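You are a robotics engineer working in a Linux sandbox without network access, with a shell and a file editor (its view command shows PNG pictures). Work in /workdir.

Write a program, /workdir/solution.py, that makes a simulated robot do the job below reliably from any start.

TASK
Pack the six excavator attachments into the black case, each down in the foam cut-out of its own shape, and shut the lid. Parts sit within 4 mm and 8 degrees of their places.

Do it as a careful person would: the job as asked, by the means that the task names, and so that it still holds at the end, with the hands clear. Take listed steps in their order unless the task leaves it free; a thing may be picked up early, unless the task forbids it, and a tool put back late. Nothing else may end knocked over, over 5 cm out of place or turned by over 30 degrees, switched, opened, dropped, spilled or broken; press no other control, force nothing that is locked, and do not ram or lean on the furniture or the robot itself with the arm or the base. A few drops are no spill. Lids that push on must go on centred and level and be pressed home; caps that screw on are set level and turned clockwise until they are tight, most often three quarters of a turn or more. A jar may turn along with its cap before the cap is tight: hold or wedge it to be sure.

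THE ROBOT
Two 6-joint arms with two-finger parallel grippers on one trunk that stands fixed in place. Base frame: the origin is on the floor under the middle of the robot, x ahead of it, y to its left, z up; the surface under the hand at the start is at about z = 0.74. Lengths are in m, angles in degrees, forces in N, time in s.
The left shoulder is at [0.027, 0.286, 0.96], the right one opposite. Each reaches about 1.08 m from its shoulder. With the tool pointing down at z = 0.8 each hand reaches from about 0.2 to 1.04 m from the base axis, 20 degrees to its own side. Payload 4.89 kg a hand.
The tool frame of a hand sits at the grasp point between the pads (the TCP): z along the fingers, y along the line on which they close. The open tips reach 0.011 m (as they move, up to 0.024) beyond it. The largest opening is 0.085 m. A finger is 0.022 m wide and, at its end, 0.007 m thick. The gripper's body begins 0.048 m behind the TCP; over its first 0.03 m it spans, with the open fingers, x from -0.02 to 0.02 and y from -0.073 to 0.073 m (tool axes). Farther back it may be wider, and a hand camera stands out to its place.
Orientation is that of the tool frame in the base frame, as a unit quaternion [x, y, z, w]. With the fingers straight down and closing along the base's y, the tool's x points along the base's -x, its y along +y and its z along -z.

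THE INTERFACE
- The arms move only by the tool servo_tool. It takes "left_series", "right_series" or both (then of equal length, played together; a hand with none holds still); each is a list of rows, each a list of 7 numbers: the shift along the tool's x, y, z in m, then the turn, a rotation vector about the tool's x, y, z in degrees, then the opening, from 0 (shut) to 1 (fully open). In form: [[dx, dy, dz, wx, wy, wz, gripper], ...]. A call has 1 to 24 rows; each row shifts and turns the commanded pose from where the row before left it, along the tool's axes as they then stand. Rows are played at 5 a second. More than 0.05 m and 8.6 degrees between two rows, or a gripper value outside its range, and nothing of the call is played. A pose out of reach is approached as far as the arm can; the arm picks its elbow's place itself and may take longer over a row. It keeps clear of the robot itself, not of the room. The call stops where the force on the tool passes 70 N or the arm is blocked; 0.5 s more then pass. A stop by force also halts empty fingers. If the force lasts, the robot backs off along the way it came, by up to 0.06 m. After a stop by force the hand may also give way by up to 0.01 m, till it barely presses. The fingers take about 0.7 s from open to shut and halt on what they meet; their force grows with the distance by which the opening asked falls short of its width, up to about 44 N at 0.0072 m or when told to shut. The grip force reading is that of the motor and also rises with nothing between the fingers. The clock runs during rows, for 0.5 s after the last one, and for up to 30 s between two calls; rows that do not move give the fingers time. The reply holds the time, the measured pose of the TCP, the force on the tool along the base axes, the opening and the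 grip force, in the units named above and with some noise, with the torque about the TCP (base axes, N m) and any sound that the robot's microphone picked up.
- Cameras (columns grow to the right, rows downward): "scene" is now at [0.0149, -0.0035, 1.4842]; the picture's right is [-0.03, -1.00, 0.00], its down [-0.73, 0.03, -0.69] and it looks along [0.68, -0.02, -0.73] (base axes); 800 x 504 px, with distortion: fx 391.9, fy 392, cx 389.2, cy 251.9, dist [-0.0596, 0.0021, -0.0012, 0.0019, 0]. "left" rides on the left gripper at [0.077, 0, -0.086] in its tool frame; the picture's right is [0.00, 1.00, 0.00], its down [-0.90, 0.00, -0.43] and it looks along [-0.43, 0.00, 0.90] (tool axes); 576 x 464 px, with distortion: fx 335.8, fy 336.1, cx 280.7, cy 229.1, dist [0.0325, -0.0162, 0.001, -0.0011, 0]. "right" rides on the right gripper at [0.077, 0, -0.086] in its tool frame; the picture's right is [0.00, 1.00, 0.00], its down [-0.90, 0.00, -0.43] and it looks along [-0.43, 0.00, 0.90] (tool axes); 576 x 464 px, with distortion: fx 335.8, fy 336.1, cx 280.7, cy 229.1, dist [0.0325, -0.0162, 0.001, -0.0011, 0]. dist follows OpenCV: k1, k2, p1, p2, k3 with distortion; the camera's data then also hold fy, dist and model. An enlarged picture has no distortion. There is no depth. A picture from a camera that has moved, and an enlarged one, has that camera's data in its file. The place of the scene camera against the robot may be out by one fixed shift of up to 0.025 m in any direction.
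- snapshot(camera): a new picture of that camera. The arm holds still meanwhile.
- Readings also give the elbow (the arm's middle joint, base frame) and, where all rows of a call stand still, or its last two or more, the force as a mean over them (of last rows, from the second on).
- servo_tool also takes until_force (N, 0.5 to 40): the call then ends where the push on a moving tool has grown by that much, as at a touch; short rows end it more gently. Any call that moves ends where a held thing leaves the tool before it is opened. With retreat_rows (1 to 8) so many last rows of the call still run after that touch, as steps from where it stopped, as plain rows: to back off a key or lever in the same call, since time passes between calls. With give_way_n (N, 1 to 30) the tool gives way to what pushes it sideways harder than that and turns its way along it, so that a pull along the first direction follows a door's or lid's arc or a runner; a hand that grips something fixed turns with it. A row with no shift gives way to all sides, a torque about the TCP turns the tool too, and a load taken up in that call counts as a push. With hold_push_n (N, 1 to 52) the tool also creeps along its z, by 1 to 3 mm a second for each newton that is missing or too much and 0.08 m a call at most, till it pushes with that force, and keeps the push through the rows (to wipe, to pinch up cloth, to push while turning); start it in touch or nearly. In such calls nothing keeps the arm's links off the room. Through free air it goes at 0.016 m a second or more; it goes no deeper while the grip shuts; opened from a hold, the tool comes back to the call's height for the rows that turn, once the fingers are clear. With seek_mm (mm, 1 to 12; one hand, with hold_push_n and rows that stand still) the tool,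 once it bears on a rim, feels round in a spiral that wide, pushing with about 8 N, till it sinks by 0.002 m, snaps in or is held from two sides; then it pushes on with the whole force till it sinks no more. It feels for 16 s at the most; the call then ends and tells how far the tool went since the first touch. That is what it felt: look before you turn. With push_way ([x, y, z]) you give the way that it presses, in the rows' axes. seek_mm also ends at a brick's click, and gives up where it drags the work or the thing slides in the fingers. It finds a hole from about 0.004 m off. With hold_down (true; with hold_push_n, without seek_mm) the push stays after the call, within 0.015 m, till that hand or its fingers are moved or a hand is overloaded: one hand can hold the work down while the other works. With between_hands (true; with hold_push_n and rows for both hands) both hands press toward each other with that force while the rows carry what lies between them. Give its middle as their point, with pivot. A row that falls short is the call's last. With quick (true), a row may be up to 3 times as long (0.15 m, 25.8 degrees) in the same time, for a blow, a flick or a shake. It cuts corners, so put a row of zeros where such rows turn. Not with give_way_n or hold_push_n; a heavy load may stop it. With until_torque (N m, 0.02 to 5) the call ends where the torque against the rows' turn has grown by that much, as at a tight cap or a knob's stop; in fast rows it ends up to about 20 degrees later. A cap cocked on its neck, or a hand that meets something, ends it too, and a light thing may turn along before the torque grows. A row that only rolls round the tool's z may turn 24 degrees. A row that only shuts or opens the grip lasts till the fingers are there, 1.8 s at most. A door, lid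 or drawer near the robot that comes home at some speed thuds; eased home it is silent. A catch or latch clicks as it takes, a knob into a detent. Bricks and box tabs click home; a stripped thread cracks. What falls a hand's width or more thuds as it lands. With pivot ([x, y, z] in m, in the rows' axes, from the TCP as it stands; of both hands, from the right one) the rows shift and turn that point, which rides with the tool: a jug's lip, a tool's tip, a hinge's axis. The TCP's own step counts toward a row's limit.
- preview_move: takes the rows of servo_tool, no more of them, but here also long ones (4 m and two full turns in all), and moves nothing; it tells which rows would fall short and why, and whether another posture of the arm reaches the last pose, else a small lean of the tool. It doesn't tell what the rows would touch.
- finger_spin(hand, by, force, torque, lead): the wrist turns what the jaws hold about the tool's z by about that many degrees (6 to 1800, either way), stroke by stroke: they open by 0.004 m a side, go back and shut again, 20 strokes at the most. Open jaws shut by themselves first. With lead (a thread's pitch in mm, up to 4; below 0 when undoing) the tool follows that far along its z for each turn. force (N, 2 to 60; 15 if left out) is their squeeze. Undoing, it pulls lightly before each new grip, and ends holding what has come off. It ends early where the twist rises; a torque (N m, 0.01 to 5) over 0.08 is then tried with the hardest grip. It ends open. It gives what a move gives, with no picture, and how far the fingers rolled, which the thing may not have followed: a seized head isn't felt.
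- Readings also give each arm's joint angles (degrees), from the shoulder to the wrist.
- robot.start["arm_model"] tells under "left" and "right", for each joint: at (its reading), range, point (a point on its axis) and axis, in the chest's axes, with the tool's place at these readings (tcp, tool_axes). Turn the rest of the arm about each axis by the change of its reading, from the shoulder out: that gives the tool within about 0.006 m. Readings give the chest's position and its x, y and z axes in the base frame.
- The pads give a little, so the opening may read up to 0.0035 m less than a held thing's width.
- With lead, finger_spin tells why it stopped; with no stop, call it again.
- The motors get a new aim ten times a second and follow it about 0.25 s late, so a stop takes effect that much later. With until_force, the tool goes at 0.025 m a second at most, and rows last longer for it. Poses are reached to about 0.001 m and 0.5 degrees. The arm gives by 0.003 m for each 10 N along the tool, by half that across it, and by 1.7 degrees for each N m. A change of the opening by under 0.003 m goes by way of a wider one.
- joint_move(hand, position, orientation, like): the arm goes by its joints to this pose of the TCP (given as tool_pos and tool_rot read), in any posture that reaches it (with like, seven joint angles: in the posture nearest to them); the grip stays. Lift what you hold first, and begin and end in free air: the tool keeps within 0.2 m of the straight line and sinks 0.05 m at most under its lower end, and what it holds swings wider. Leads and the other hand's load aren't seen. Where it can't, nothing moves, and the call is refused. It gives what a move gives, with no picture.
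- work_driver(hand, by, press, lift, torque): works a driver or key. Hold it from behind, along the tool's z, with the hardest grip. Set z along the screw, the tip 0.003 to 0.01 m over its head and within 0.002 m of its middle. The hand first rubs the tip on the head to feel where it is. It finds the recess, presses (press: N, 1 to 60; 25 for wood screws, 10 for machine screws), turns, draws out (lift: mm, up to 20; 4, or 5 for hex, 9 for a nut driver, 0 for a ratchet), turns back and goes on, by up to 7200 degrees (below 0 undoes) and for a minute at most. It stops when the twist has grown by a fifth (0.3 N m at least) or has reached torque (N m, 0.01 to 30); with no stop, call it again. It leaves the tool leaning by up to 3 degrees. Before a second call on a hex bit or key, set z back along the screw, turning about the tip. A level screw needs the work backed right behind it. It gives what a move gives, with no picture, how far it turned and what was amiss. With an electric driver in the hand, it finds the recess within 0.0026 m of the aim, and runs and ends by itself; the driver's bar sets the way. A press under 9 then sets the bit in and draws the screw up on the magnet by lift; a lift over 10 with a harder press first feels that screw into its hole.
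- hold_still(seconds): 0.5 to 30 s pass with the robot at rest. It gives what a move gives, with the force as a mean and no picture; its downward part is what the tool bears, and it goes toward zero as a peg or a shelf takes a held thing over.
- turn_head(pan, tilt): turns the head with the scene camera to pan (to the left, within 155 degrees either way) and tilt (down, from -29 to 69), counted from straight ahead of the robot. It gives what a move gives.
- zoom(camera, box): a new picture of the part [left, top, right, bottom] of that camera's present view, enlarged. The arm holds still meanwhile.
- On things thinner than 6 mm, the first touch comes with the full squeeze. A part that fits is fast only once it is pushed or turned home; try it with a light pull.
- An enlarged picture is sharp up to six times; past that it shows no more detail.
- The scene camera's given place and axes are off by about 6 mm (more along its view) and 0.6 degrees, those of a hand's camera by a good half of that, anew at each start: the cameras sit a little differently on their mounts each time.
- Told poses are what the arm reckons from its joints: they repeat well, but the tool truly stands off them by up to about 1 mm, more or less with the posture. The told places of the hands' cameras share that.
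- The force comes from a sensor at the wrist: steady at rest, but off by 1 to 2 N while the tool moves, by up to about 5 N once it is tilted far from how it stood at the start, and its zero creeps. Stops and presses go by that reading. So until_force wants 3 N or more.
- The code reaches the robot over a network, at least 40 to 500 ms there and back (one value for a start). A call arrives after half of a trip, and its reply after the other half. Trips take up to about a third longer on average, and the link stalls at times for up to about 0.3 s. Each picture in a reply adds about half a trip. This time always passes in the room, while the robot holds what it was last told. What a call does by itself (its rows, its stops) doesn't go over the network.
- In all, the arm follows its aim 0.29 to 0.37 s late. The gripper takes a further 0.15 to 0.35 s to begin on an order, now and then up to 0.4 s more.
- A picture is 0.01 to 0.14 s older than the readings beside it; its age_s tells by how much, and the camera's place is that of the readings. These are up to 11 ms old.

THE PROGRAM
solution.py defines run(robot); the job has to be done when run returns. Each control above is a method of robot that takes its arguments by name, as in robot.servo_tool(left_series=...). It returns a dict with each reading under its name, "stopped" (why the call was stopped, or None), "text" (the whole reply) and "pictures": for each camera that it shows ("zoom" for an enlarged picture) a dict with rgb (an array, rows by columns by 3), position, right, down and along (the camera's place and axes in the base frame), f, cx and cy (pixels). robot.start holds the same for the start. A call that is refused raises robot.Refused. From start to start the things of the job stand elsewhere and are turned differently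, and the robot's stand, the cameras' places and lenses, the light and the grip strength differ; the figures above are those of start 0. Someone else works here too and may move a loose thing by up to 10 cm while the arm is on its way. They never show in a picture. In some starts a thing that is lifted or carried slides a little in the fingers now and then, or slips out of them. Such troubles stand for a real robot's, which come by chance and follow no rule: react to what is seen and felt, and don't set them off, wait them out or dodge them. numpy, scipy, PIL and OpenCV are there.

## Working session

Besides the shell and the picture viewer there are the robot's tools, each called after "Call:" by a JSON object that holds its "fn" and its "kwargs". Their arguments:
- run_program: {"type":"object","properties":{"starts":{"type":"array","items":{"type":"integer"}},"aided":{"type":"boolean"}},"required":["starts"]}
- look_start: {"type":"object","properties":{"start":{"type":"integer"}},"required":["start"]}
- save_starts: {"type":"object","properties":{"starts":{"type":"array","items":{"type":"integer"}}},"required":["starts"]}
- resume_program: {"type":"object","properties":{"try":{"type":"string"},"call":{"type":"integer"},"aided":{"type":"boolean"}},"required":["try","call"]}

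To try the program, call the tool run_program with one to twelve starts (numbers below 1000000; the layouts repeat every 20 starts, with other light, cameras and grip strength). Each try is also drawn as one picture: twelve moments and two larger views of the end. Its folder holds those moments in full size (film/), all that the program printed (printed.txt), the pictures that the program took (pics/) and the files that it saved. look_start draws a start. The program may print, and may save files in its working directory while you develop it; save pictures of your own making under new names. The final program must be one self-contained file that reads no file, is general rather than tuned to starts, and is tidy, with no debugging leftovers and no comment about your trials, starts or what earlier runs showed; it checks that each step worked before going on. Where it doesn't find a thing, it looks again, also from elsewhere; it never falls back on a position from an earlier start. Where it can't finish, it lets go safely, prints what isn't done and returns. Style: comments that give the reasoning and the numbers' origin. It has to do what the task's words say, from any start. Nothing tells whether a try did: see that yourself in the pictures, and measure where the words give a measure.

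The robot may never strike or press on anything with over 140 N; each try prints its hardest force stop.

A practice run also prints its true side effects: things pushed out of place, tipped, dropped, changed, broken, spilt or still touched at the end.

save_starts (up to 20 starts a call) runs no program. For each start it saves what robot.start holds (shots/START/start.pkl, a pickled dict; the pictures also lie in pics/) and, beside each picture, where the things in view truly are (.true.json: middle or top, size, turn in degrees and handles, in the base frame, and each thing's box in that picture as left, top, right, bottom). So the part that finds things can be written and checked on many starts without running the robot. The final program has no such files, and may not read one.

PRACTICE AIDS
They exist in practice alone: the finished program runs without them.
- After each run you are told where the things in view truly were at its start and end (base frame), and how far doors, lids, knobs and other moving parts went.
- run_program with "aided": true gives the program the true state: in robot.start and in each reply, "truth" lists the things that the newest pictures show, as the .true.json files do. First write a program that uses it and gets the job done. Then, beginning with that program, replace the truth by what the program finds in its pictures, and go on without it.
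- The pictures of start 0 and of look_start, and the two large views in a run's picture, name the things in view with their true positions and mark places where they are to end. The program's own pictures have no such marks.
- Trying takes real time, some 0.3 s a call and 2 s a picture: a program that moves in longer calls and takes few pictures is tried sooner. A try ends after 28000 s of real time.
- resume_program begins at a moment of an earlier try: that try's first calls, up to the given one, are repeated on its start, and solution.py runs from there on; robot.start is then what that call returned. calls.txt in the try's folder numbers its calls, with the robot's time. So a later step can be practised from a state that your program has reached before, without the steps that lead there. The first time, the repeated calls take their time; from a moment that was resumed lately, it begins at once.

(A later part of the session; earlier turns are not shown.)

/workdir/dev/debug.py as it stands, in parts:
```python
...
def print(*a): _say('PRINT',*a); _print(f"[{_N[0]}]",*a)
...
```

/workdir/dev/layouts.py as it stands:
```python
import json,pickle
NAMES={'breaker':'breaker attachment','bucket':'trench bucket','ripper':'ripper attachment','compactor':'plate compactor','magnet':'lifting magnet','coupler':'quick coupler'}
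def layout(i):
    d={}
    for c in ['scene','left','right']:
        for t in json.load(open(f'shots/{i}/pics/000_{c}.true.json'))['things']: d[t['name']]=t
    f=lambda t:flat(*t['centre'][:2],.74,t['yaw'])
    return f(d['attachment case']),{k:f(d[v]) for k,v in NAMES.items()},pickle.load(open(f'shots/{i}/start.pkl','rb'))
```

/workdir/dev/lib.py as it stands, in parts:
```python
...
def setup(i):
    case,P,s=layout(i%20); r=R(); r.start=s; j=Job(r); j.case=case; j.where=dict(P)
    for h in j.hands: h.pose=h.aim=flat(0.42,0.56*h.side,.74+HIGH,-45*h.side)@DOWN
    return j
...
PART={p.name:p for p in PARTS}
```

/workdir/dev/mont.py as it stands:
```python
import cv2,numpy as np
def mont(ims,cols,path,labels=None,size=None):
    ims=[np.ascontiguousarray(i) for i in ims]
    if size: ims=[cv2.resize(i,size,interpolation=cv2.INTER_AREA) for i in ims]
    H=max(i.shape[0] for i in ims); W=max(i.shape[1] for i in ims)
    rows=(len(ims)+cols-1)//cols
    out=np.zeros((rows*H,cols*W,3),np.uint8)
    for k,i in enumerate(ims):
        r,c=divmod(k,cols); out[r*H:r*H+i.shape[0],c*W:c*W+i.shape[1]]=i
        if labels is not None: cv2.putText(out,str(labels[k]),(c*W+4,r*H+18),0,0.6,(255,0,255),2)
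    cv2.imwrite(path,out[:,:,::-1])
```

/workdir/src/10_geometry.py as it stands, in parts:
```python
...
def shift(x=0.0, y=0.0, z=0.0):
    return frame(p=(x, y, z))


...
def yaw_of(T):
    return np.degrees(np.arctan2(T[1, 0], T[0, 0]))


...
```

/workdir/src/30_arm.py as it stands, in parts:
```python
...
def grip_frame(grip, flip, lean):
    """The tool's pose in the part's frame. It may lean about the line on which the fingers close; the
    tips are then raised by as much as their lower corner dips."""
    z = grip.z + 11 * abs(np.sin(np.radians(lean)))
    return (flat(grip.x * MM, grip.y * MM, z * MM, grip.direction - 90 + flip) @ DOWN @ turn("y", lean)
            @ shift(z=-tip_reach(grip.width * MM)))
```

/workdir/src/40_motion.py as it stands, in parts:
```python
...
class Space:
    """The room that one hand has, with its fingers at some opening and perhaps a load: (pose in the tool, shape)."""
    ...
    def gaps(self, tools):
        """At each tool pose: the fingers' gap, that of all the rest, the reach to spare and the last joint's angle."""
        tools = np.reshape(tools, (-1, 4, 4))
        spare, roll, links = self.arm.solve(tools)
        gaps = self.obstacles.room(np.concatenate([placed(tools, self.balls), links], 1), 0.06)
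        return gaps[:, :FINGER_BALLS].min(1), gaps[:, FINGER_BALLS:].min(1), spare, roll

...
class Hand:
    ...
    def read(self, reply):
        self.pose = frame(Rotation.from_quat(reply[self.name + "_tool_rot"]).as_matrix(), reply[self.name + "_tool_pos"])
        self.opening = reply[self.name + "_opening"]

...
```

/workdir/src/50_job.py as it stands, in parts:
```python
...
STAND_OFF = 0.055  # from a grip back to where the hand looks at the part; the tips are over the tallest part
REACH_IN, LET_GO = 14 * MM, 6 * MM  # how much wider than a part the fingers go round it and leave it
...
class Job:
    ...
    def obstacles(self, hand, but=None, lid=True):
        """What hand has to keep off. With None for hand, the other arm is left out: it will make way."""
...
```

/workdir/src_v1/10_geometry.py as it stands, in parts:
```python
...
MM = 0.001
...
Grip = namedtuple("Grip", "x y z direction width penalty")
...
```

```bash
            k = costs.argmin()
            return Move(costs[k], *holds[k][:2], picks[k], places[k], inv(grip_frame(*holds[k][1:])), by_relay)
        places, to_place = self.rate(part, self.case @ part.seat, False)
        moves = [best(places, to_pick + to_place, False)]
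        if relay and moves[0].cost > to_pick.min() + (own + to_place).min() + RELAY_COST:
            for spot in self.spots(part):
                tools, at_spot = self.rate(part, spot, True)
                moves.append(best(tools, to_pick + at_spot + RELAY_COST + (own + at_spot + to_place).min(), True))
        move = min(moves, key=lambda m: m.cost)
        return move if np.isfinite(move.cost) else None

    # -------------------------------------------------------------- one part

    def take(self, part):
        """Grips the part. It may have been moved meanwhile, so it is found anew from just above."""
        seen_by = None
        for _ in range(6):
            move = self.choose(part)
            if move is None:
                raise Setback(f"no hand has room to take the {part.name} to its place")
            hand, above = move.hand, move.pick @ shift(z=-STAND_OFF)
            distance, angle = apart(hand.pose, above)
            self.make_way(hand)
            if abs(hand.asked - move.grip.width * MM - REACH_IN) > 1 * MM:
                hand.fingers(move.grip.width * MM + REACH_IN)
            hand.travel(above, self.space(hand))
            if seen_by is hand and distance < 0.03 and angle < 15:
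                break
            view, seen_by = hand.look(), hand
            near = self.where.pop(part.name)[:2, 3]
            for other in PARTS:
                find = other.name not in self.packed and self.sight(view, other, near, 0.2)
                if find and (other is part or find.likeness > 0.75):
                    self.where[other.name] = find.pose
            if part.name not in self.where:
                raise Setback(f"the {part.name} is not where it was")
        else:
            raise Setback(f"the {part.name} keeps changing its place")
        pose = self.where[part.name]
        if hand.move(move.pick, until_force=6):
            result = fit(hand.look(), part.shape, pose, spread((3, 3, 0.7), (0.5, 0.5, 3)), 3 * MM, self.things(part))
            if result.support > 0.5 and apart(result.pose, pose)[0] < 3 * MM:
                hand.fingers(0.0)
                # The pads give by up to 3.5 mm.
                if -5 * MM < hand.opening - move.grip.width * MM < 2.5 * MM:
                    self.trodden.append(self.where.pop(part.name)[:2, 3])
                    return move
                self.failures[part.name, hand.name, move.grip] += 0.5
                hand.fingers(move.grip.width * MM + REACH_IN)
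        hand.move(above)
        raise Setback(f"the {part.name} could not be gripped")

    def hold_in(self, view, hand, part, held):
        """The part's pose in the tool. It can slide between the pads and swing about the line through them."""
        pads = hand.pose @ shift(z=tip_reach(hand.opening) - 6 * MM)

        def trial(pose, change=np.eye(4)):
            return fit(view, part.shape, pads @ change @ inv(pads) @ pose, spread((3, 0.7, 2), (0.7, 4, 2)), 3 * MM,
                       self.things(), pads)
        best = trial(hand.pose @ held)
        if best.support < 0.7:
            changes = [shift(x * MM, 0, z * MM) @ turn("y", swing)
                       for x, z, swing in itertools.product((-10, -5, 0, 5, 10), (-5, 0, 5), range(-24, 25, 8))]
            changes += [turn("z", yaw) for yaw in (-8, -4, 4, 8)]
            best = trial(max((trial(hand.pose @ held, change) for change in changes), key=lambda f: f.support).pose)
        if best.support < 0.55:
            raise Setback(f"the {part.name} does not sit in the fingers as it was taken")
        return inv(hand.pose) @ best.pose

    def bring(self, hand, part, held, goal):
        """Carries the part to just over the goal, no higher than the things around it ask for."""
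        space = self.space(hand, load=(held, part.shape))
        tools = np.array([shift(z=lift) @ goal @ inv(held) for lift in np.arange(0.026, 0.08, 0.004)])
        hand.travel(tools[np.argmax(np.minimum(space.room(tools), 0.014))], space, 0.014, 0.03)

    def insert(self, part, move):
        """Lowers the held part into its cut-out. Part and foam are measured in one picture, so that
        the errors of the arm and of the camera's place drop out."""
        hand, held = move.hand, move.held
        seat = inv(self.case) @ move.place @ held
        self.bring(hand, part, held, self.case @ seat)
        over = shift(z=(FOAM - FLOOR + 5) * MM)
        # If it lands on the foam, it is tried again a little to each side.
        offsets = [(0, 0), (0, 0), (1, 0), (-1, 0), (0, 1), (0, -1)]
        for _ in range(12):
            view = hand.look()
            held = self.hold_in(view, hand, part, held)
            goal = self.follow_case(view, self.things() + [(hand.pose @ held, part.shape)]) @ seat
            tool = goal @ shift(*np.array(offsets[0]) * 1.2 * MM) @ inv(held)
            fingers, rest, spare, _ = self.space(hand).gaps([tool, over @ tool])
            if fingers.min() < -2 * MM or rest.min() < 3 * MM or spare.min() < 1 * MM:
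                raise Setback(f"the {part.name} has slid too far in the fingers")
            distance, angle = apart(hand.pose, over @ tool)
            if not hand.move(over @ tool, 0.01):
                break
            if distance > 4 * MM or angle > 3:
                continue
            # Rows of 1.5 mm keep the push small: the arm stops 0.3 s late.
            hand.move(shift(z=-1.5 * MM) @ tool, 1.5 * MM, until_force=5)
            if (hand.pose @ held)[2, 3] - goal[2, 3] < 4 * MM or not hand.holding():
                return
            hand.move(over @ tool, 0.01)
            offsets.pop(0)
            if not offsets:
                break
        raise Setback(f"the {part.name} does not go into its cut-out")

    def set_down(self, hand, part, held, goal):
        """Lowers the part at the goal until it touches, and lets go; where it is, if there is no way there."""
        try:
            self.bring(hand, part, held, goal)
            self.where[part.name] = goal
        except Setback:
            pass
        if hand.holding():
            foot = carry(hand.pose @ held, part.shape.corners)[:, 2].min()
            hand.move(shift(z=self.table_z - foot - 2 * MM) @ hand.aim, 2 * MM, until_force=5)
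        else:
            self.where.pop(part.name, None)
        self.release(hand)

    def release(self, hand):
        if hand.holding():
            hand.fingers(hand.opening + 2 * MM + LET_GO)
        hand.move(shift(z=0.04) @ hand.aim, 0.015)

    def pack(self, part):
        """One move of a part: into its cut-out, or to a better spot."""
        move = self.take(part)
        hand, origin = move.hand, move.pick @ move.held
        try:
            if not hand.move(shift(z=0.02) @ hand.aim, 0.01) or not hand.holding():
                raise Setback(f"the {part.name} could not be lifted")
            if move.relay:
                return self.set_down(hand, part, move.held, move.place @ move.held)
            self.insert(part, move)
        except Setback:
            if not hand.holding():
                self.release(hand)
                raise Setback(f"the {part.name} slipped out") from None
            self.failures[part.name, hand.name, move.grip] += 1
            self.set_down(hand, part, move.held, origin)
            raise
        self.release(hand)
        view = hand.look()
        case = self.follow_case(view, self.things() + [(self.case @ part.seat, part.shape)])
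        if not self.seated(view, case, part):
            raise Setback(f"the {part.name} is not down in its cut-out")
        self.packed.add(part.name)

    def pack_all(self):
        """Packs the parts in their order, which leaves the fingers most room. One that gives trouble
        waits until the others have had their turn."""
        turns, unsure = Counter(), False
        while sum(turns.values()) < 24:
            waiting = [part for part in PARTS if part.name not in self.packed]
            try:
                if unsure or not waiting:
                    turns["review"] += 0.5
                    self.review()
                    unsure = False
                    if len(self.packed) == len(PARTS):
                        return
                    continue
                part = min(waiting, key=lambda p: turns[p.name])
                turns[part.name] += 1
                if self.lost():
                    self.search()
                if part.name in self.where:
                    self.pack(part)
            except Setback as setback:
                print("Setback:", setback)
                unsure = bool(self.lost()) or "case" in str(setback)
        raise Setback("the tries are used up")

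    # -------------------------------------------------------------- the lid

    def lid_sweeps(self):
        """The sweeps that an arm can make, the plainest first."""
        kinds = [(0, lean, first, swivel) for lean in (35, 31, 42) for first in (0, 20, 35) for swivel in (0, 25, -25)]
        kinds += [(edge, lean, first, -edge * swivel) for lean in (45, 38, 55) for first in (0, -15, 15)
                  for swivel in (55, 40) for edge in (1, -1)]
        obstacles = self.obstacles(None, lid=False)
        for kind in kinds:
            sweep, openings = lid_sweep(self.case, self.lid, *kind)
            found = []
            for hand, flip in itertools.product(self.hands, (0, 180)):
                tools = sweep @ turn("z", flip)
                path = np.r_[[tools[0] @ shift(z=-0.045)], tools]
                fingers, rest, spare, roll = Space(hand.arm, obstacles, openings[-1]).gaps(path)
                if spare.min() > 0.01 and rest.min() > 9 * MM and fingers.min() > -3 * MM:
                    found.append((np.abs(roll).max() / 900 - spare.min(), hand, tools))
            if found:
                yield (*min(found, key=lambda f: f[0])[1:], openings)

    def measure_lid(self):
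        for view in self.all_case_views():
            angle, support = lid_angle(view, self.case, np.arange(0, LID_OPEN + 1, 2.5))
            if support > 0.55:
                self.lid = angle
                return
        raise Setback("the lid could not be seen")

    def shut_lid(self):
        for _ in range(3):
            hand, tools, openings = next(self.lid_sweeps(), (None,) * 3)
            if hand is None:
                raise Setback("no hand can follow the lid")
            self.make_way(hand)
            hand.fingers(openings[0])
            hand.travel(tools[0] @ shift(z=-0.045), self.space(hand))
            if hand.move(tools[0], until_force=6) and hand.play(tools[1:], openings[1:], until_force=20):
                self.lid = 0.0
            hand.fingers(FULL_OPENING)
            hand.move(hand.aim @ shift(z=-0.05))
            self.measure_lid()
            if self.lid < 60:
                return


def run(robot):
    job = Job(robot)
    try:
        job.survey()
        job.pack_all()
        job.shut_lid()
    except Setback as setback:
        print("Stopped:", setback)
    for hand in job.hands:
        try:
            job.rest(hand)
        except Setback as setback:
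            print("Stopped:", setback)
    undone = [f"the {part.name} is not packed" for part in PARTS if part.name not in job.packed]
    undone += ["the lid is not shut"] * bool(job.lid > 1.5)
    print("Not done: " + "; ".join(undone) if undone else "All six parts are packed and the lid is shut.")
E
sed -i 's/from collections import namedtuple/from collections import Counter, namedtuple/' src/10_geometry.py
cat > dev/t4.py <<'E'
exec(open('dev/lib.py').read())
def distractors(i):
    d={}
    for c in ['scene','left','right']:
        for t in json.load(open(f'shots/{i}/pics/000_{c}.true.json'))['things']: d[t['name']]=t
    return d
for i in map(int,sys.argv[1:]) if len(sys.argv)>1 else range(20):
    j=setup(i); out=[]; t0=time.time(); todo=list(PARTS); n=0; tr=0
    while todo and n<14:
        part=todo.pop(0); n+=1
        m=j.choose(part)
        if m is None: out.append(part.name[:4]+':NONE'); todo.append(part); continue
        h=m.hand; h.opening=m.grip.width*MM+REACH_IN; t1=time.time()
        a=j.space(h).route(h.aim,m.pick@shift(z=-STAND_OFF),0.02)
        j.trodden.append(j.where.pop(part.name)[:2,3])
        h.opening=m.grip.width*MM; sp=j.space(h,None,(m.held,part.shape))
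        tools=np.array([shift(z=l)@m.place for l in np.arange(0.026,0.08,0.004)]); g=tools[np.argmax(np.minimum(sp.room(tools),0.014))]
        b=sp.route(shift(z=.02)@m.pick,g,0.014)
        if m.relay: j.where[part.name]=m.place@m.held; todo.append(part)
        else: j.packed.add(part.name)
        h.opening+=LET_GO
        c=j.space(h).route(shift(z=.04)@m.place,h.aim,0.03); tr=max(tr,time.time()-t1)
        out.append(f"{part.name[:4]}{'>R' if m.relay else ''}:{h.name[0]}{part.grips.index(m.grip)} l{180-tilt_of(m.pick):.0f} c{m.cost:.0f} "+'/'.join('X' if q is None else str(len(q)) for q in(a,b,c))+(f" z{(b[:,2].max()-m.pick[2,3])*1000:.0f}" if b is not None else ''))
    sw=list(itertools.islice(j.lid_sweeps(),1)); rt=sw and j.space(sw[0][0]).route(sw[0][0].aim,sw[0][1][0]@shift(z=-.045),.02)
    print(i,'|'.join(out),'lid',sw and (sw[0][0].name,round(180-tilt_of(sw[0][1][0])),None if rt is None else len(rt)),round(time.time()-t0),round(tr,1),flush=True)
E
(python3 dev/t4.py 0 1 2 3 4 5 6 7 8 9 > /tmp/a.txt 2>&1 & python3 dev/t4.py 10 11 12 13 14 15 16 17 18 19 > /tmp/b.txt 2>&1; wait); cat /tmp/a.txt /tmp/b.txt
```

```text
0 comp:r0 l0 c1 2/3/2 z66|brea:l0 l15 c4 2/5/5 z66|buck:r0 l5 c3 2/4/2 z70|ripp:r0 l5 c3 2/3/2 z50|coup:r0 l5 c9 2/6/2 z68|magn:r0 l25 c13 3/6/2 z57 lid ('right', 27, 2) 17 4.0
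1 comp:r0 l0 c0 2/3/2 z66|brea:NONE|buck:r1 l10 c6 2/3/3 z66|ripp:r0 l5 c3 2/3/2 z68|coup>R:l0 l15 c12 2/4/2 z67|magn:r0 l10 c3 2/7/2 z117|brea:NONE|coup:r0 l15 c4 2/8/3 z67|brea>R:l0 l0 c15 2/4/2 z38|brea:r0 l25 c8 2/6/4 z65 lid [] 28 3.4
2 comp:r0 l10 c1 2/5/3 z64|brea:l0 l15 c5 2/3/2 z66|buck>R:r0 l15 c10 2/4/2 z69|ripp>R:r0 l5 c12 2/4/2 z38|coup:l0 l0 c3 2/3/2 z50|magn:l0 l0 c1 2/4/2 z59|buck:l0 l0 c2 2/4/2 z71|ripp:l0 l15 c5 2/4/2 z66 lid ('left', 27, 2) 16 2.3
3 comp:r0 l0 c1 2/3/2 z66|brea:l0 l0 c2 2/4/3 z68|buck:r0 l0 c2 2/3/2 z71|ripp:r0 l5 c2 2/4/2 z68|coup:l0 l0 c1 2/5/2 z69|magn:l0 l0 c1 2/5/2 z59 lid ('left', 10, 2) 13 3.5
4 comp:r0 l0 c1 2/3/2 z66|brea:r0 l10 c6 3/5/2 z66|buck:r0 l0 c1 2/3/2 z71|ripp:r0 l5 c3 2/3/2 z50|coup>R:l0 l0 c9 2/3/2 z39|magn:r0 l0 c3 2/6/2 z59|coup:r0 l0 c2 2/5/2 z69 lid ('right', 10, 2) 14 2.7
5 comp:r0 l0 c1 2/3/2 z66|brea:l0 l0 c2 2/3/2 z68|buck:l0 l0 c4 2/3/2 z71|ripp:r0 l5 c2 2/4/3 z68|coup:l0 l0 c1 2/4/2 z69|magn:r0 l0 c2 2/4/2 z59 lid ('left', 26, 2) 13 2.1
6 comp:r0 l0 c0 2/3/2 z66|brea:l0 l0 c3 2/3/2 z68|buck:r0 l0 c1 2/3/2 z71|ripp:r0 l5 c2 2/5/2 z68|coup:l0 l0 c1 2/4/2 z69|magn:l0 l0 c1 2/4/2 z59 lid ('right', 10, 2) 11 1.8
7 comp:r0 l10 c2 2/4/3 z64|brea:l0 l10 c3 2/3/2 z66|buck>R:r1 l20 c16 2/5/3 z65|ripp>R:r1 l20 c14 2/3/2 z35|coup:l0 l0 c1 2/3/2 z69|magn:l0 l0 c1 2/4/2 z59|buck:l0 l0 c1 2/4/2 z71|ripp:r0 l5 c2 2/6/3 z68 lid ('right', 10, 2) 17 2.1
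8 comp:l0 l20 c7 2/4/2 z64|brea:l0 l0 c3 2/3/2 z68|buck:r0 l20 c11 2/6/4 z68|ripp>R:r0 l10 c12 2/3/2 z37|coup:l0 l0 c1 2/3/2 z69|magn:l0 l0 c1 2/4/2 z59|ripp:l0 l10 c5 3/5/2 z67 lid ('left', 10, 2) 8 1.4
9 comp:r0 l0 c1 2/3/2 z66|brea:l0 l0 c2 2/4/2 z68|buck:l0 l0 c3 2/3/2 z60|ripp:r0 l5 c4 2/4/2 z68|coup:l0 l0 c0 2/5/2 z69|magn:l0 l0 c0 2/5/2 z59 lid ('left', 27, 2) 5 1.0
10 comp:r0 l0 c1 2/3/2 z66|brea:l0 l15 c6 2/5/3 z66|buck:r0 l30 c8 2/3/2 z68|ripp:r0 l5 c3 2/3/2 z68|coup:l0 l0 c3 2/5/4 z69|magn:l0 l0 c1 2/6/3 z59 lid ('left', 10, 2) 14 3.8
11 comp:r0 l0 c2 2/3/2 z66|brea:l0 l5 c2 2/4/3 z67|buck:r0 l10 c2 2/3/2 z69|ripp:r0 l5 c2 2/3/2 z50|coup:l0 l5 c1 2/5/3 z68|magn:l0 l0 c0 2/6/3 z59 lid ('left', 10, 2) 11 2.3
12 comp:r0 l0 c1 2/3/2 z66|brea:l0 l0 c2 2/3/2 z68|buck:r0 l0 c2 2/3/2 z71|ripp:r0 l5 c3 2/5/3 z68|coup:l0 l0 c1 2/4/2 z69|magn:l0 l0 c1 2/4/2 z59 lid ('left', 10, 2) 11 3.3
13 comp:r0 l0 c1 2/3/2 z66|brea:l0 l0 c3 2/3/2 z68|buck:r0 l0 c2 2/3/2 z71|ripp:r1 l5 c4 2/6/2 z67|coup:l0 l0 c2 2/3/2 z69|magn:l0 l0 c0 2/5/2 z59 lid ('right', 27, 2) 9 2.1
14 comp:r0 l0 c2 2/3/2 z66|brea:l2 l10 c4 2/5/3 z66|buck:r0 l0 c1 2/3/2 z71|ripp:r0 l5 c2 2/3/3 z68|coup:l0 l0 c1 2/4/2 z69|magn:l0 l0 c1 2/5/2 z59 lid ('left', 27, 2) 10 2.5
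15 comp:r0 l0 c1 2/3/2 z66|brea:l0 l10 c4 3/5/2 z66|buck:r0 l0 c2 2/3/2 z71|ripp:r0 l5 c2 2/5/3 z68|coup:l0 l10 c2 2/4/2 z67|magn:l0 l0 c1 2/5/2 z59 lid ('left', 10, 2) 15 3.3
16 comp:r0 l0 c1 2/3/2 z66|brea:NONE|buck:r0 l10 c2 2/4/2 z69|ripp:r0 l5 c2 2/5/3 z76|coup:l0 l0 c1 2/4/2 z69|magn:l0 l0 c1 2/5/2 z59|brea:NONE|brea:NONE|brea:NONE|brea:NONE|brea:NONE|brea:NONE|brea:NONE|brea:NONE lid ('right', 10, 2) 12 2.9
17 comp:r0 l0 c1 2/3/2 z66|brea:l0 l0 c2 2/3/2 z68|buck:r0 l20 c4 2/3/3 z68|ripp:r0 l5 c3 2/4/3 z68|coup:l0 l0 c1 2/4/2 z69|magn:l0 l0 c1 2/5/2 z59 lid ('left', 10, 2) 13 2.6
18 comp:r0 l0 c1 2/3/2 z66|brea:l0 l15 c5 2/5/4 z66|buck:r0 l0 c1 2/3/2 z71|ripp:r0 l5 c3 2/3/2 z50|coup>R:l0 l0 c9 2/4/3 z39|magn:l0 l25 c6 2/7/3 z57|coup:r0 l0 c1 2/3/2 z69 lid ('right', 10, 2) 19 4.0
19 comp:r0 l0 c1 2/4/2 z66|brea:l2 l5 c10 2/7/4 z67|buck:r0 l0 c1 2/4/2 z71|ripp:r0 l5 c2 2/3/2 z50|coup:l0 l10 c3 2/5/4 z67|magn:l0 l5 c1 2/8/3 z58 lid ('right', 10, 3) 13 3.1
```

```bash
cd /workdir && python3 - <<'E'
exec(open('dev/lib.py').read())
ims=[cv2.imread(f'shots/{i}/pics/000_scene.png')[:,:,::-1] for i in (16,1)]
mont(ims,2,'/tmp/a.png')
j=setup(16); part=PART['breaker']; print(j.case[:3,3],yaw_of(j.case),{k:(v[:2,3].round(3),round(yaw_of(v))) for k,v in j.where.items()})
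j.where={'breaker':j.where['breaker']}
res=[]
for h in j.hands:
  for g in part.grips+[Grip(-54.6,0,19,90,43.8,0),Grip(-64,0,19,90,37.4,0),Grip(-41,0,19,90,33.6,0),Grip(48,0,12,90,8.2,0)]:
    sp=Space(h.arm,j.obstacles(None,part),g.width*MM+REACH_IN)
    for flip in(0,180):
      for lean in range(-45,46,5):
        T=j.where['breaker']@grip_frame(g,flip,lean)
        f,r,s,ro=sp.gaps([T,shift(z=.02)@T,T@shift(z=-STAND_OFF)])
        if s[0]>-.01: res.append((min(r[0],s[0]),h.name,g.x,flip,lean,(f*1000).round(),(r*1000).round(),(s*1000).round(),ro.round()[0]))
for r in sorted(res,key=lambda r:-r[0])[:25]: print(*r[1:])
E
```

```text
[ 0.698 -0.05   0.74 ] -89.99999999999999 {'breaker': (array([0.933, 0.125]), 37), 'bucket': (array([ 0.825, -0.274]), -98), 'ripper': (array([ 0.617, -0.311]), -83), 'compactor': (array([ 0.677, -0.424]), 52), 'magnet': (array([0.756, 0.168]), 46), 'coupler': (array([0.654, 0.424]), -135)}
left -2 180 0 [21. 41. 60.] [ 9. 12.  6.] [ 4.  2. -2.] -133.0
left -16 180 0 [21. 41. 46.] [ 3.  1. -5.] [12. 10.  6.] -132.0
left -32 180 -5 [21. 38. 38.] [ 0. -3. -6.] [ 7.  5. -2.] -132.0
left 48 0 -10 [12. 32. 60.] [-1.  5. -9.] [2. 1. 3.] 47.0
left 48 180 10 [12. 32. 60.] [-1. 11. 23.] [2. 1. 3.] -133.0
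left -41 180 -10 [21. 32. 36.] [ 2. -2. -0.] [ -2.  -4. -14.] -133.0
left -16 180 -5 [21. 41. 54.] [13.  9.  7.] [ -2.  -4. -11.] -133.0
left -2 180 5 [21. 41. 52.] [-3. -2. -7.] [17. 15. 14.] -132.0
left -32 180 -10 [21. 40. 45.] [9. 5. 7.] [ -7.  -9. -19.] -134.0
left -41 180 -5 [21. 29. 29.] [ -7. -11. -13.] [12. 10.  3.] -132.0
left -64 180 -15 [12. 10. 19.] [ -8. -11.  -6.] [ -2.  -5. -17.] -134.0
left -54.6 180 -15 [21. 19. 28.] [-0. -4.  2.] [ -8. -10. -22.] -134.0
left -54.6 180 -10 [21. 18. 23.] [ -9. -12. -11.] [ 6.  4. -6.] -133.0
left -32 180 0 [21. 35. 30.] [-11. -12. -18.] [21. 19. 14.] -131.0
left -64 0 -45 [-11. -10. -12.] [-12. -15. -14.] [110. 111. 125.] 52.0
right -64 0 -45 [-11. -10. -12.] [-12. -15. -14.] [118. 119. 160.] 12.0
left -54.6 0 10 [21. 18. 23.] [-13. -16. -14.] [ 6.  4. -6.] 47.0
left -64 0 15 [12. 10. 19.] [-13. -14. -15.] [ -2.  -5. -17.] 46.0
left -64 0 10 [12.  9. 14.] [-14. -10. -12.] [11.  9. -1.] 48.0
left -32 0 0 [21. 35. 30.] [-14. -17. -11.] [21. 19. 14.] 49.0
left -16 180 5 [21. 41. 38.] [-14. -12. -18.] [25. 23. 21.] -131.0
left -41 0 5 [21. 29. 29.] [-14. -15. -16.] [12. 10.  3.] 48.0
left -54.6 0 5 [19. 17. 18.] [-15. -16. -14.] [20. 18. 11.] 49.0
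left -64 180 -10 [12.  9. 14.] [-16. -20. -18.] [11.  9. -1.] -132.0
left 48 0 -15 [12. 32. 60.] [-17.  -2. -18.] [15. 14. 19.] 47.0
```

View /tmp/a.png

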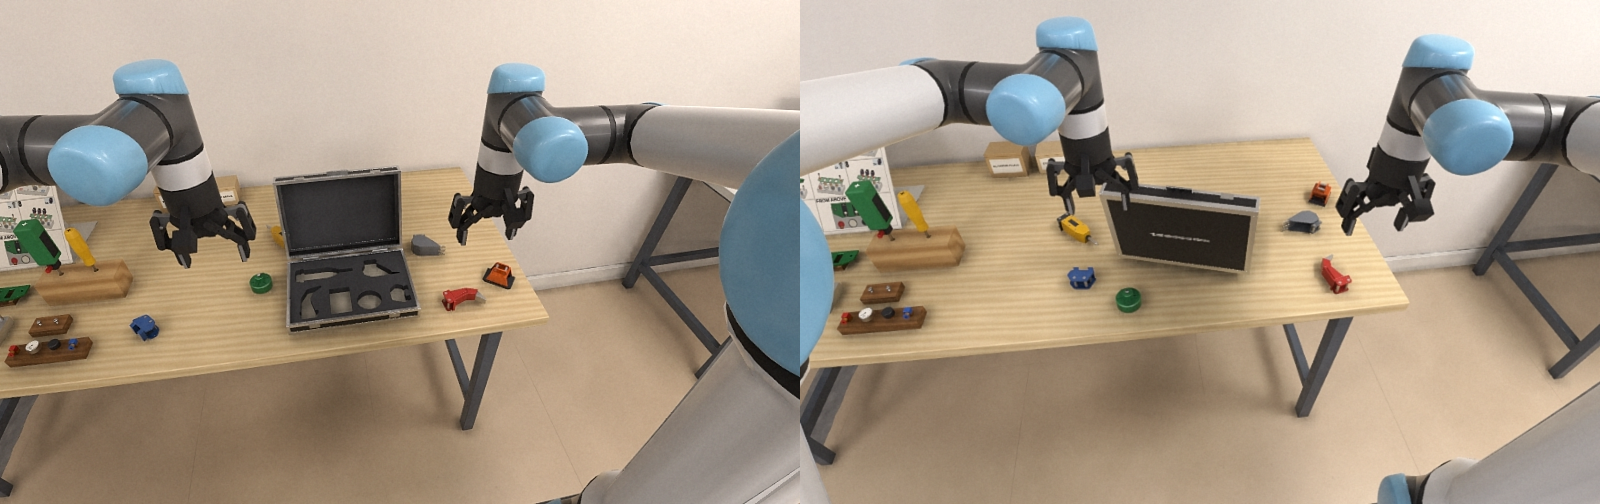

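```bash
cd /workdir && ls && ls src dev && cat dev/build.sh && wc -l src/*.py && cat src/00_head.py src/10_geometry.py
```

```text
__pycache__
dev
pics
runs
shots
solution.py
src
src_v1
start0
tmp
dev:
build.sh
c1.py
c2.py
c3.py
c4.py
c5.py
c6.py
case.json
case_a.json
debug.py
e1.py
e2.py
e3.py
e4.py
explib.py
fit.py
g1.py
geo.py
l1.py
layouts.py
lib.py
m0.py
m1.py
mont.py
p1.py
p2.py
parts.json
pm.py
shape.py
t1.py
t2.py
t3.py
t4.py
t5.py
t6.py
t7.py
tr.sh
v1.py
v2.py

src:
00_head.py
10_geometry.py
20_vision.py
30_arm.py
40_motion.py
50_job.py
#!/bin/bash
cd /workdir
if [ "$1" = final ]; then cat src/*.py > solution.py; else cat src/*.py dev/debug.py $1 > solution.py; fi
python3 -m py_compile solution.py && wc -l solution.py
    1 src/00_head.py
  294 src/10_geometry.py
  347 src/20_vision.py
  124 src/30_arm.py
  181 src/40_motion.py
  523 src/50_job.py
 1470 total
"""Packs six excavator attachments into their foam cut-outs and shuts the case."""
import itertools
from collections import Counter, namedtuple

import cv2
import numpy as np
from scipy.optimize import least_squares
from scipy.sparse import csr_matrix
from scipy.sparse.csgraph import dijkstra
from scipy.spatial import cKDTree
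from scipy.spatial.transform import Rotation

MM = 0.001
HANDS = ("left", "right")
TABLE_Z = 0.74  # from the job's description; the case's measured foot refines it


# ------------------------------------------------------------------ frames

def frame(R=None, p=(0, 0, 0)):
    T = np.eye(4)
    T[:3, 3] = p
    if R is not None:
        T[:3, :3] = R
    return T


def shift(x=0.0, y=0.0, z=0.0):
    return frame(p=(x, y, z))


def turn(axis, degrees):
    return frame(Rotation.from_euler(axis, degrees, degrees=True).as_matrix())


def flat(x, y, z, yaw):
    return shift(x, y, z) @ turn("z", yaw)


def twist(v):
    """The frame for six small numbers: a shift in m and a rotation vector in rad."""
    return frame(Rotation.from_rotvec(v[3:]).as_matrix(), v[:3])


def untwist(T):
    return np.r_[T[:3, 3], Rotation.from_matrix(T[:3, :3]).as_rotvec()]


def inv(T):
    return frame(T[:3, :3].T, -T[:3, :3].T @ T[:3, 3])


def carry(T, points):
    return np.asarray(points) @ T[:3, :3].T + T[:3, 3]


def unit(v):
    return v / np.maximum(np.linalg.norm(v, axis=-1, keepdims=True), 1e-12)


def yaw_of(T):
    return np.degrees(np.arctan2(T[1, 0], T[0, 0]))


def tilt_of(T):
    return np.degrees(np.arccos(np.clip(T[2, 2], -1, 1)))


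def level(T, z):
    return flat(*T[:2, 3], z, yaw_of(T))


def wrap(degrees):
    return (degrees + 180) % 360 - 180


def apart(A, B):
    """Distance (m) and angle (degrees) between two frames."""
    cosine = (np.trace(A[:3, :3].T @ B[:3, :3]) - 1) / 2
    return np.linalg.norm(A[:3, 3] - B[:3, 3]), np.degrees(np.arccos(np.clip(cosine, -1, 1)))


# ------------------------------------------------------------------ shapes
# All sizes of things are in mm. They were measured by fitting these outlines
# to enlarged hand-camera pictures taken from many sides; good to about 0.3 mm.

def ring(x, y, r, n=12, start=0.0):
    a = np.radians(start + np.arange(n) * 360 / n)
    return np.c_[x + r * np.cos(a), y + r * np.sin(a)]


def rect(x0, x1, y0, y1):
    return [(x0, y0), (x1, y0), (x1, y1), (x0, y1)]


def rounded(x0, x1, y0, y1, r=3.5):
    centres = [(x1 - r, y1 - r), (x0 + r, y1 - r), (x0 + r, y0 + r), (x1 - r, y0 + r)]
    return np.vstack([ring(x, y, r, 8, 90 * k)[:3] for k, (x, y) in enumerate(centres)])


def anticlockwise(outline):
    p = np.array(outline, float)
    q = np.roll(p, -1, 0)
    return p if (p[:, 0] * q[:, 1] - p[:, 1] * q[:, 0]).sum() > 0 else p[::-1]


def within(outline, points):
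    a, b = outline, np.roll(outline, -1, 0)
    x, y = points[:, :1], points[:, 1:2]
    cross = a[:, 0] + (b[:, 0] - a[:, 0]) * (y - a[:, 1]) / (b[:, 1] - a[:, 1] + 1e-12)
    return (((a[:, 1] > y) != (b[:, 1] > y)) & (x < cross)).sum(1) % 2 == 1


def along_edges(A, B, step):
    """Points every step along the edges A-B: their edge numbers, places and directions."""
    counts = np.maximum(1, np.round(np.linalg.norm(B - A, axis=1) / step).astype(int))
    edge = np.repeat(np.arange(len(A)), counts)
    t = np.concatenate([(np.arange(n) + 0.5) / n for n in counts])
    return edge, A[edge] + (B - A)[edge] * t[:, None], unit(B - A)[edge]


class Prism:
    """A convex outline drawn out along an axis. Painted ones bear the part's own colour."""

    def __init__(self, axis, lo, hi, outline, painted=True):
        p = anticlockwise(outline)
        n = len(p)
        d = np.roll(p, -1, 0) - p
        order = {"z": [0, 1, 2], "y": [0, 2, 1], "x": [2, 0, 1]}[axis]
        heights = np.repeat(sorted((lo, hi)), n)
        self.painted = painted
        self.corners = np.c_[np.r_[p, p], heights][:, order] * MM
        sides = unit(np.c_[d[:, 1], -d[:, 0], np.zeros(n)])
        self.normals = np.r_[sides, [[0, 0, -1], [0, 0, 1]]][:, order]
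        self.offsets = (self.normals @ self.corners.T).max(1)
        i, j = np.arange(n), (np.arange(n) + 1) % n
        # Each edge: its two corners and the two faces that meet in it.
        self.edges = np.r_[np.c_[i, j, i, 0 * i + n], np.c_[i + n, j + n, i, 0 * i + n + 1], np.c_[j, j + n, i, j]]

    def hides(self, points, eye, grow):
        room = self.offsets + grow - points @ self.normals.T
        rate = (eye - points) @ self.normals.T
        t = room / np.where(np.abs(rate) < 1e-12, 1e-12, rate)
        return np.where(rate < -1e-12, t, 0).max(1) < np.where(rate >= -1e-12, t, 1).min(1)


class Shape:
    """A thing made of prisms, with points along its edges for fitting it to pictures."""

    def __init__(self, prisms, step=1.2 * MM):
        self.prisms = prisms
        self.corners = np.vstack([p.corners for p in prisms])
        A, B = (np.vstack([p.corners[p.edges[:, k]] for p in prisms]) for k in (0, 1))
        edge, self.points, self.ways = along_edges(A, B, step)
        self.faces = [np.vstack([p.normals[p.edges[:, k]] for p in prisms])[edge] for k in (2, 3)]
        self.sharp = (self.faces[0] * self.faces[1]).sum(1) < 0.75  # facets of round things make no edge

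    def hides(self, points, eye, grow):
        hidden = np.zeros(len(points), bool)
        for prism in self.prisms:
            hidden |= prism.hides(points, eye, grow)
        return hidden

    def edges(self, eye):
        """The edges seen from eye: points, directions, weights, and the sign of their contrast (0: any)."""
        a, b = (((eye - self.points) * face).sum(1) > 0 for face in self.faces)
        i = np.flatnonzero((a != b) | (a & b & self.sharp))
        i = i[~self.hides(self.points[i], eye, -0.3 * MM)]
        # Outlines show more surely than creases between two faces of one colour.
        return self.points[i], self.ways[i], np.where((a != b)[i], 1.0, 0.5), np.zeros(len(i))


def mirrored(half):
    return half + [(-x, z) for x, z in half[::-1]]


def bracket(middle, inner, outer, cheek, pins, painted=True):
    """Two cheeks, one over the other, with steel pins through them."""
    return ([Prism("z", middle + s * inner, middle + s * outer, cheek, painted) for s in (1, -1)]
            + [Prism("z", middle - outer - 1, middle + outer + 1, ring(x, y, 3.05), False) for x, y in pins])


BREAKER = Shape(
    bracket(16, 10.2, 13.7, rounded(-70.1, -56.9, -18.7, 18.7), [(-64.3, 11), (-64.3, -11)], False)
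    + [Prism("z", 0.3, 31.7, rect(-56.9, -52.3, -21.9, 21.9), False),
       Prism("z", 1, 31, [(-52.3, 16.8), (9.4, 16.8), (29.6, 9.6), (29.6, -9.6), (9.4, -16.8), (-52.3, -16.8)]),
       Prism("x", 29.6, 35.7, ring(0, 16, 6.9), False),
       Prism("x", 35.7, 61.7, ring(0, 16, 4.1), False),
       Prism("y", -1, 1, [(61.7, 12), (70, 15), (70, 17), (61.7, 20)], False),
       Prism("z", 30, 32, rect(-38.4, -6.3, -6.1, 6.1), False)]
    + [Prism("z", 30, 32.8, ring(x, y, 2.1, 6), False) for x in (-44.3, -22.4, 1.6) for y in (12, -12)])

RIPPER = Shape(
    bracket(16.2, 12.1, 15.7, rounded(-47, -34, -12.9, 22.7), [(-41.1, 15.9), (-41.1, -6.1)])
    + [Prism("z", 0.4, 32, rect(-34, -28.3, -14.9, 24.6)),
       Prism("z", 4.9, 27.5, [(-28.3, -7.1), (9.7, 3), (14.1, 21.8), (-28.3, 22.8)]),
       Prism("z", 4.9, 27.5, [(9.7, 3), (28.1, -4.1), (39.6, 7.7), (14.1, 21.8)]),
       Prism("z", 0.6, 31.8, [(-28.3, -3.3), (7.9, 6.5), (9.7, 17.9), (-28.3, 18.9)]),
       Prism("z", 9.4, 23, [(28.1, -4.1), (43.7, -24.9), (46.5, -23.2), (39.6, 7.7)], False)])

BUCKET = Shape(
    bracket(17, 8, 11.8, rounded(-36.5, -5.1, 19.1, 28.8, 3), [(-30.8, 24), (-10.8, 24)])
    + [Prism("z", 0.2, 33.8, [(-43.9, 0.1), (-39.9, -18.5), (-23.2, -29.2), (31.1, -29.2), (23.4, -16.4),
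                              (-8.9, 19.1), (-33.6, 19.1)])]
    + [Prism("z", z - 3.4, z + 3.4, [(25.9, -29.3), (45, -28.7), (45, -27.7), (25.9, -23.2)], False)
       for z in (4.5, 17, 29.5)])

COUPLER = Shape(
    bracket(15.8, 10.7, 15.3,
            [(-25.9, -10), (19.7, -10), (23, -9), (25, -6.6), (28.2, 1.7), (28.7, 5.4), (27.4, 8.4), (19, 17.5),
             (15.8, 20), (12.2, 20.9), (-14.1, 20.9), (-17.5, 19.9), (-19.5, 17), (-28.6, -6.5), (-28.5, -9)],
            [(-11.1, 14), (10.9, 14)])
    + [Prism("z", 3.6, 28, [(-25.9, -10), (-23.9, -20.8), (-11.2, -20.8), (-15.1, -10)]),
       Prism("z", 3.6, 28, [(6.9, -10), (9, -20.8), (21.6, -20.8), (17.8, -10)]),
       Prism("z", 5.1, 26.5, rect(-19.5, 18.3, -6.6, 7.6), False)])

COMPACTOR = Shape(
    [Prism("y", -22.9, 22.9, mirrored([(29.9, 0.3), (36.8, 5.3), (36.1, 7.2)]), False),
     Prism("z", 31.4, 34.2, rect(-19.9, 19.9, -21.8, 21.8))]
    + [prism for s in (1, -1) for prism in (
        Prism("y", s * 18.9, s * 21.8, mirrored([(27.5, 9.1), (19.9, 34.2)])),
        Prism("y", s * 9.1, s * 12.8, rounded(-16.8, 16.8, 34.2, 46.1)),
        Prism("y", -13.8, 13.8, ring(s * 11, 40.3, 3.05), False))])

MAGNET = Shape([Prism("z", 2.6, 21.7, ring(0, 0, 27, 32)), Prism("z", 0, 2.6, ring(0, 0, 26.5, 32), False),
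                Prism("z", 21, 36.8, ring(0, 0, 11.05, 20)), Prism("z", 36, 43, ring(0, 0, 4.05), False)])

# The case's frame: origin on the table under its middle, x along the hinge, y towards the hinge.
FLOOR, FOAM, RIM = 12.2, 27.9, 32.0  # heights of the cut-outs' floor, the foam's top and the rim
RIM_OUTSIDE, RIM_INSIDE = (150.5, 105.5), (143.4, 98.5)  # half lengths
CUT_OUTS = {name: anticlockwise(outline) * MM for name, outline in {
    "breaker": [(-131.5, 35.3), (-127.9, 31.9), (-118.7, 31.9), (-118.7, 28.6), (-110.5, 28.6), (-110.5, 33.6),
                (-49.8, 33.6), (-28.5, 41), (-28.5, 43.6), (-22.5, 43.6), (-22.5, 46.6), (11.5, 46.6),
                (11.5, 57.5), (-22.5, 57.5), (-22.5, 60.5), (-28.5, 60.5), (-28.5, 63.1), (-49.8, 70.5),
                (-110.5, 70.5), (-110.5, 75.5), (-118.7, 75.5), (-118.7, 72.2), (-127.9, 72.2), (-131.5, 68.8)],
    "bucket": [(33.9, 49), (38.7, 29), (56.2, 18.3), (126.5, 18.9), (126.5, 22.4), (108.6, 26.7), (103.9, 34.3),
               (74.3, 66.8), (76.2, 69.4), (76.3, 76.1), (72.9, 79.5), (45.3, 79.5), (41.9, 76.6), (41.8, 69.8),
               (43.8, 67.1)],
    "ripper": [(-119.2, -84), (-115.8, -87.4), (-83.9, -87.4), (-80.8, -84), (-80.8, -74.6), (-78.6, -74.6),
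               (-78.6, -65.5), (-86.9, -65.5), (-96.5, -29.1), (-89.9, -12), (-68.1, 4.7), (-71.5, 9.7),
               (-104, 2.3), (-118.5, -24.6), (-119.5, -65.5), (-121.5, -65.5), (-121.5, -74.6), (-119.2, -74.6)],
    "compactor": rect(-51.5, -2.5, -83.5, -6.5),
    "magnet": ring(40, -55, 29.05, 16, 11.25),
    "coupler": [(91.6, -61.4), (93.7, -66.8), (120, -77), (124.4, -76.9), (124.9, -74.4), (136.5, -72.1),
                (136.5, -56.2), (125.6, -59.4), (125.6, -41.3), (136.5, -39.1), (136.5, -23.1), (125.6, -26.8),
                (123.7, -21.4), (110.6, -16.4), (105.4, -17.5), (93.7, -28.4), (91.6, -33.4)]}.items()}

# The lid's frame: origin on the hinge; at 0 degrees its axes are the case's.
HINGE = shift(0, 108 * MM, RIM * MM)
LID_OPEN = 100.0  # it rests on its stop
LID_FRONT, LID_THICK = -213.5, 37.5
LIP = (-25, 25, -225, LID_FRONT, 8, 12)  # the finger lip in the middle of the lid's front


def box(x0, x1, y0, y1, z0, z1):
    return Prism("z", z0, z1, rect(x0, x1, y0, y1))


LID = Shape([box(-150.5, 150.5, LID_FRONT, -2.5, 0, LID_THICK), box(*LIP)], 3 * MM)
# It is a shallow tray, and the fingers' knuckles may reach into it: top, four walls, lip and latches.
LID_BOXES = [box(-150.5, 150.5, LID_FRONT, -2.5, 24, LID_THICK), box(*LIP),
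             box(-150.5, 150.5, LID_FRONT, -206, 0, 24), box(-150.5, 150.5, -10, -2.5, 0, 24),
             box(-150.5, -143, LID_FRONT, -2.5, 0, 24), box(143, 150.5, LID_FRONT, -2.5, 0, 24),
             box(-104, -78, -216.5, LID_FRONT, 0, 17), box(78, 104, -216.5, LID_FRONT, 0, 17)]
BASE_BOXES = [box(-150.5, 150.5, -105.5, 105.5, 0, FOAM),
              box(-150.5, 150.5, -108.5, -98.5, 0, RIM), box(-150.5, 150.5, 98.5, 111, 0, RIM),
              box(-150.5, -143.4, -105.5, 105.5, 0, RIM), box(143.4, 150.5, -105.5, 105.5, 0, RIM)]
BASE = Shape(BASE_BOXES, 1.0)


def lid_frame(case, degrees=LID_OPEN):
    return case @ HINGE @ turn("x", -degrees)


# A grip in a part's frame (mm): where the middle between the fingertips goes, the direction in which
# the fingers close, the width between them, and a penalty for a less sure hold. The tips stay 19 mm
# or more over the part's foot, since the cut-outs are 15.7 mm deep and have no room for fingers.
Grip = namedtuple("Grip", "x y z direction width penalty")
# seat: where the part's outline has the same 1.5 mm of room all round in its cut-out.
# turns: the turns about its upright that leave it the same.
Part = namedtuple("Part", "name shape colour seat turns grips")
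PARTS = [
    Part("compactor", COMPACTOR, "orange", flat(-27 * MM, -45 * MM, FLOOR * MM, 90), (0, 180),
         [Grip(0, 0, 22, 90, 43.6, 0), Grip(0, 0, 22, 0, 39.8, 2)]),
    Part("breaker", BREAKER, "yellow", flat(-59.8 * MM, 52.05 * MM, FLOOR * MM, 0), (0,),
         [Grip(-16, 0, 19, 90, 33.6, 0), Grip(-2, 0, 19, 90, 33.6, 1), Grip(-32, 0, 19, 90, 33.6, 1)]),
    Part("bucket", BUCKET, "grey", flat(79.7 * MM, 49.2 * MM, FLOOR * MM, 0), (0,),
         [Grip(-15.5, -0.2, 19.5, 90, 58, 0), Grip(-16.2, -8.65, 21, 42.3, 48.3, 4)]),
    Part("ripper", RIPPER, "red", flat(-95.1 * MM, -38.8 * MM, FLOOR * MM, 90), (0,),
         [Grip(-31.1, 4.85, 19, 90, 39.5, 0), Grip(7.7, 10.8, 18.5, 88.7, 22.5, 1)]),
    Part("coupler", COUPLER, "blue", flat(114.1 * MM, -46.9 * MM, FLOOR * MM, 90), (0,),
         [Grip(1.7, 3.6, 20, -21.1, 50, 0), Grip(10.5, 0.05, 22, 90, 41.7, 2), Grip(-12.5, 0.05, 22, 90, 41.7, 2)]),
    Part("magnet", MAGNET, "green", flat(40 * MM, -55 * MM, FLOOR * MM, 0), tuple(range(0, 360, 30)),
         [Grip(0, 0, 27, 0, 22.1, 0)]),
]
```

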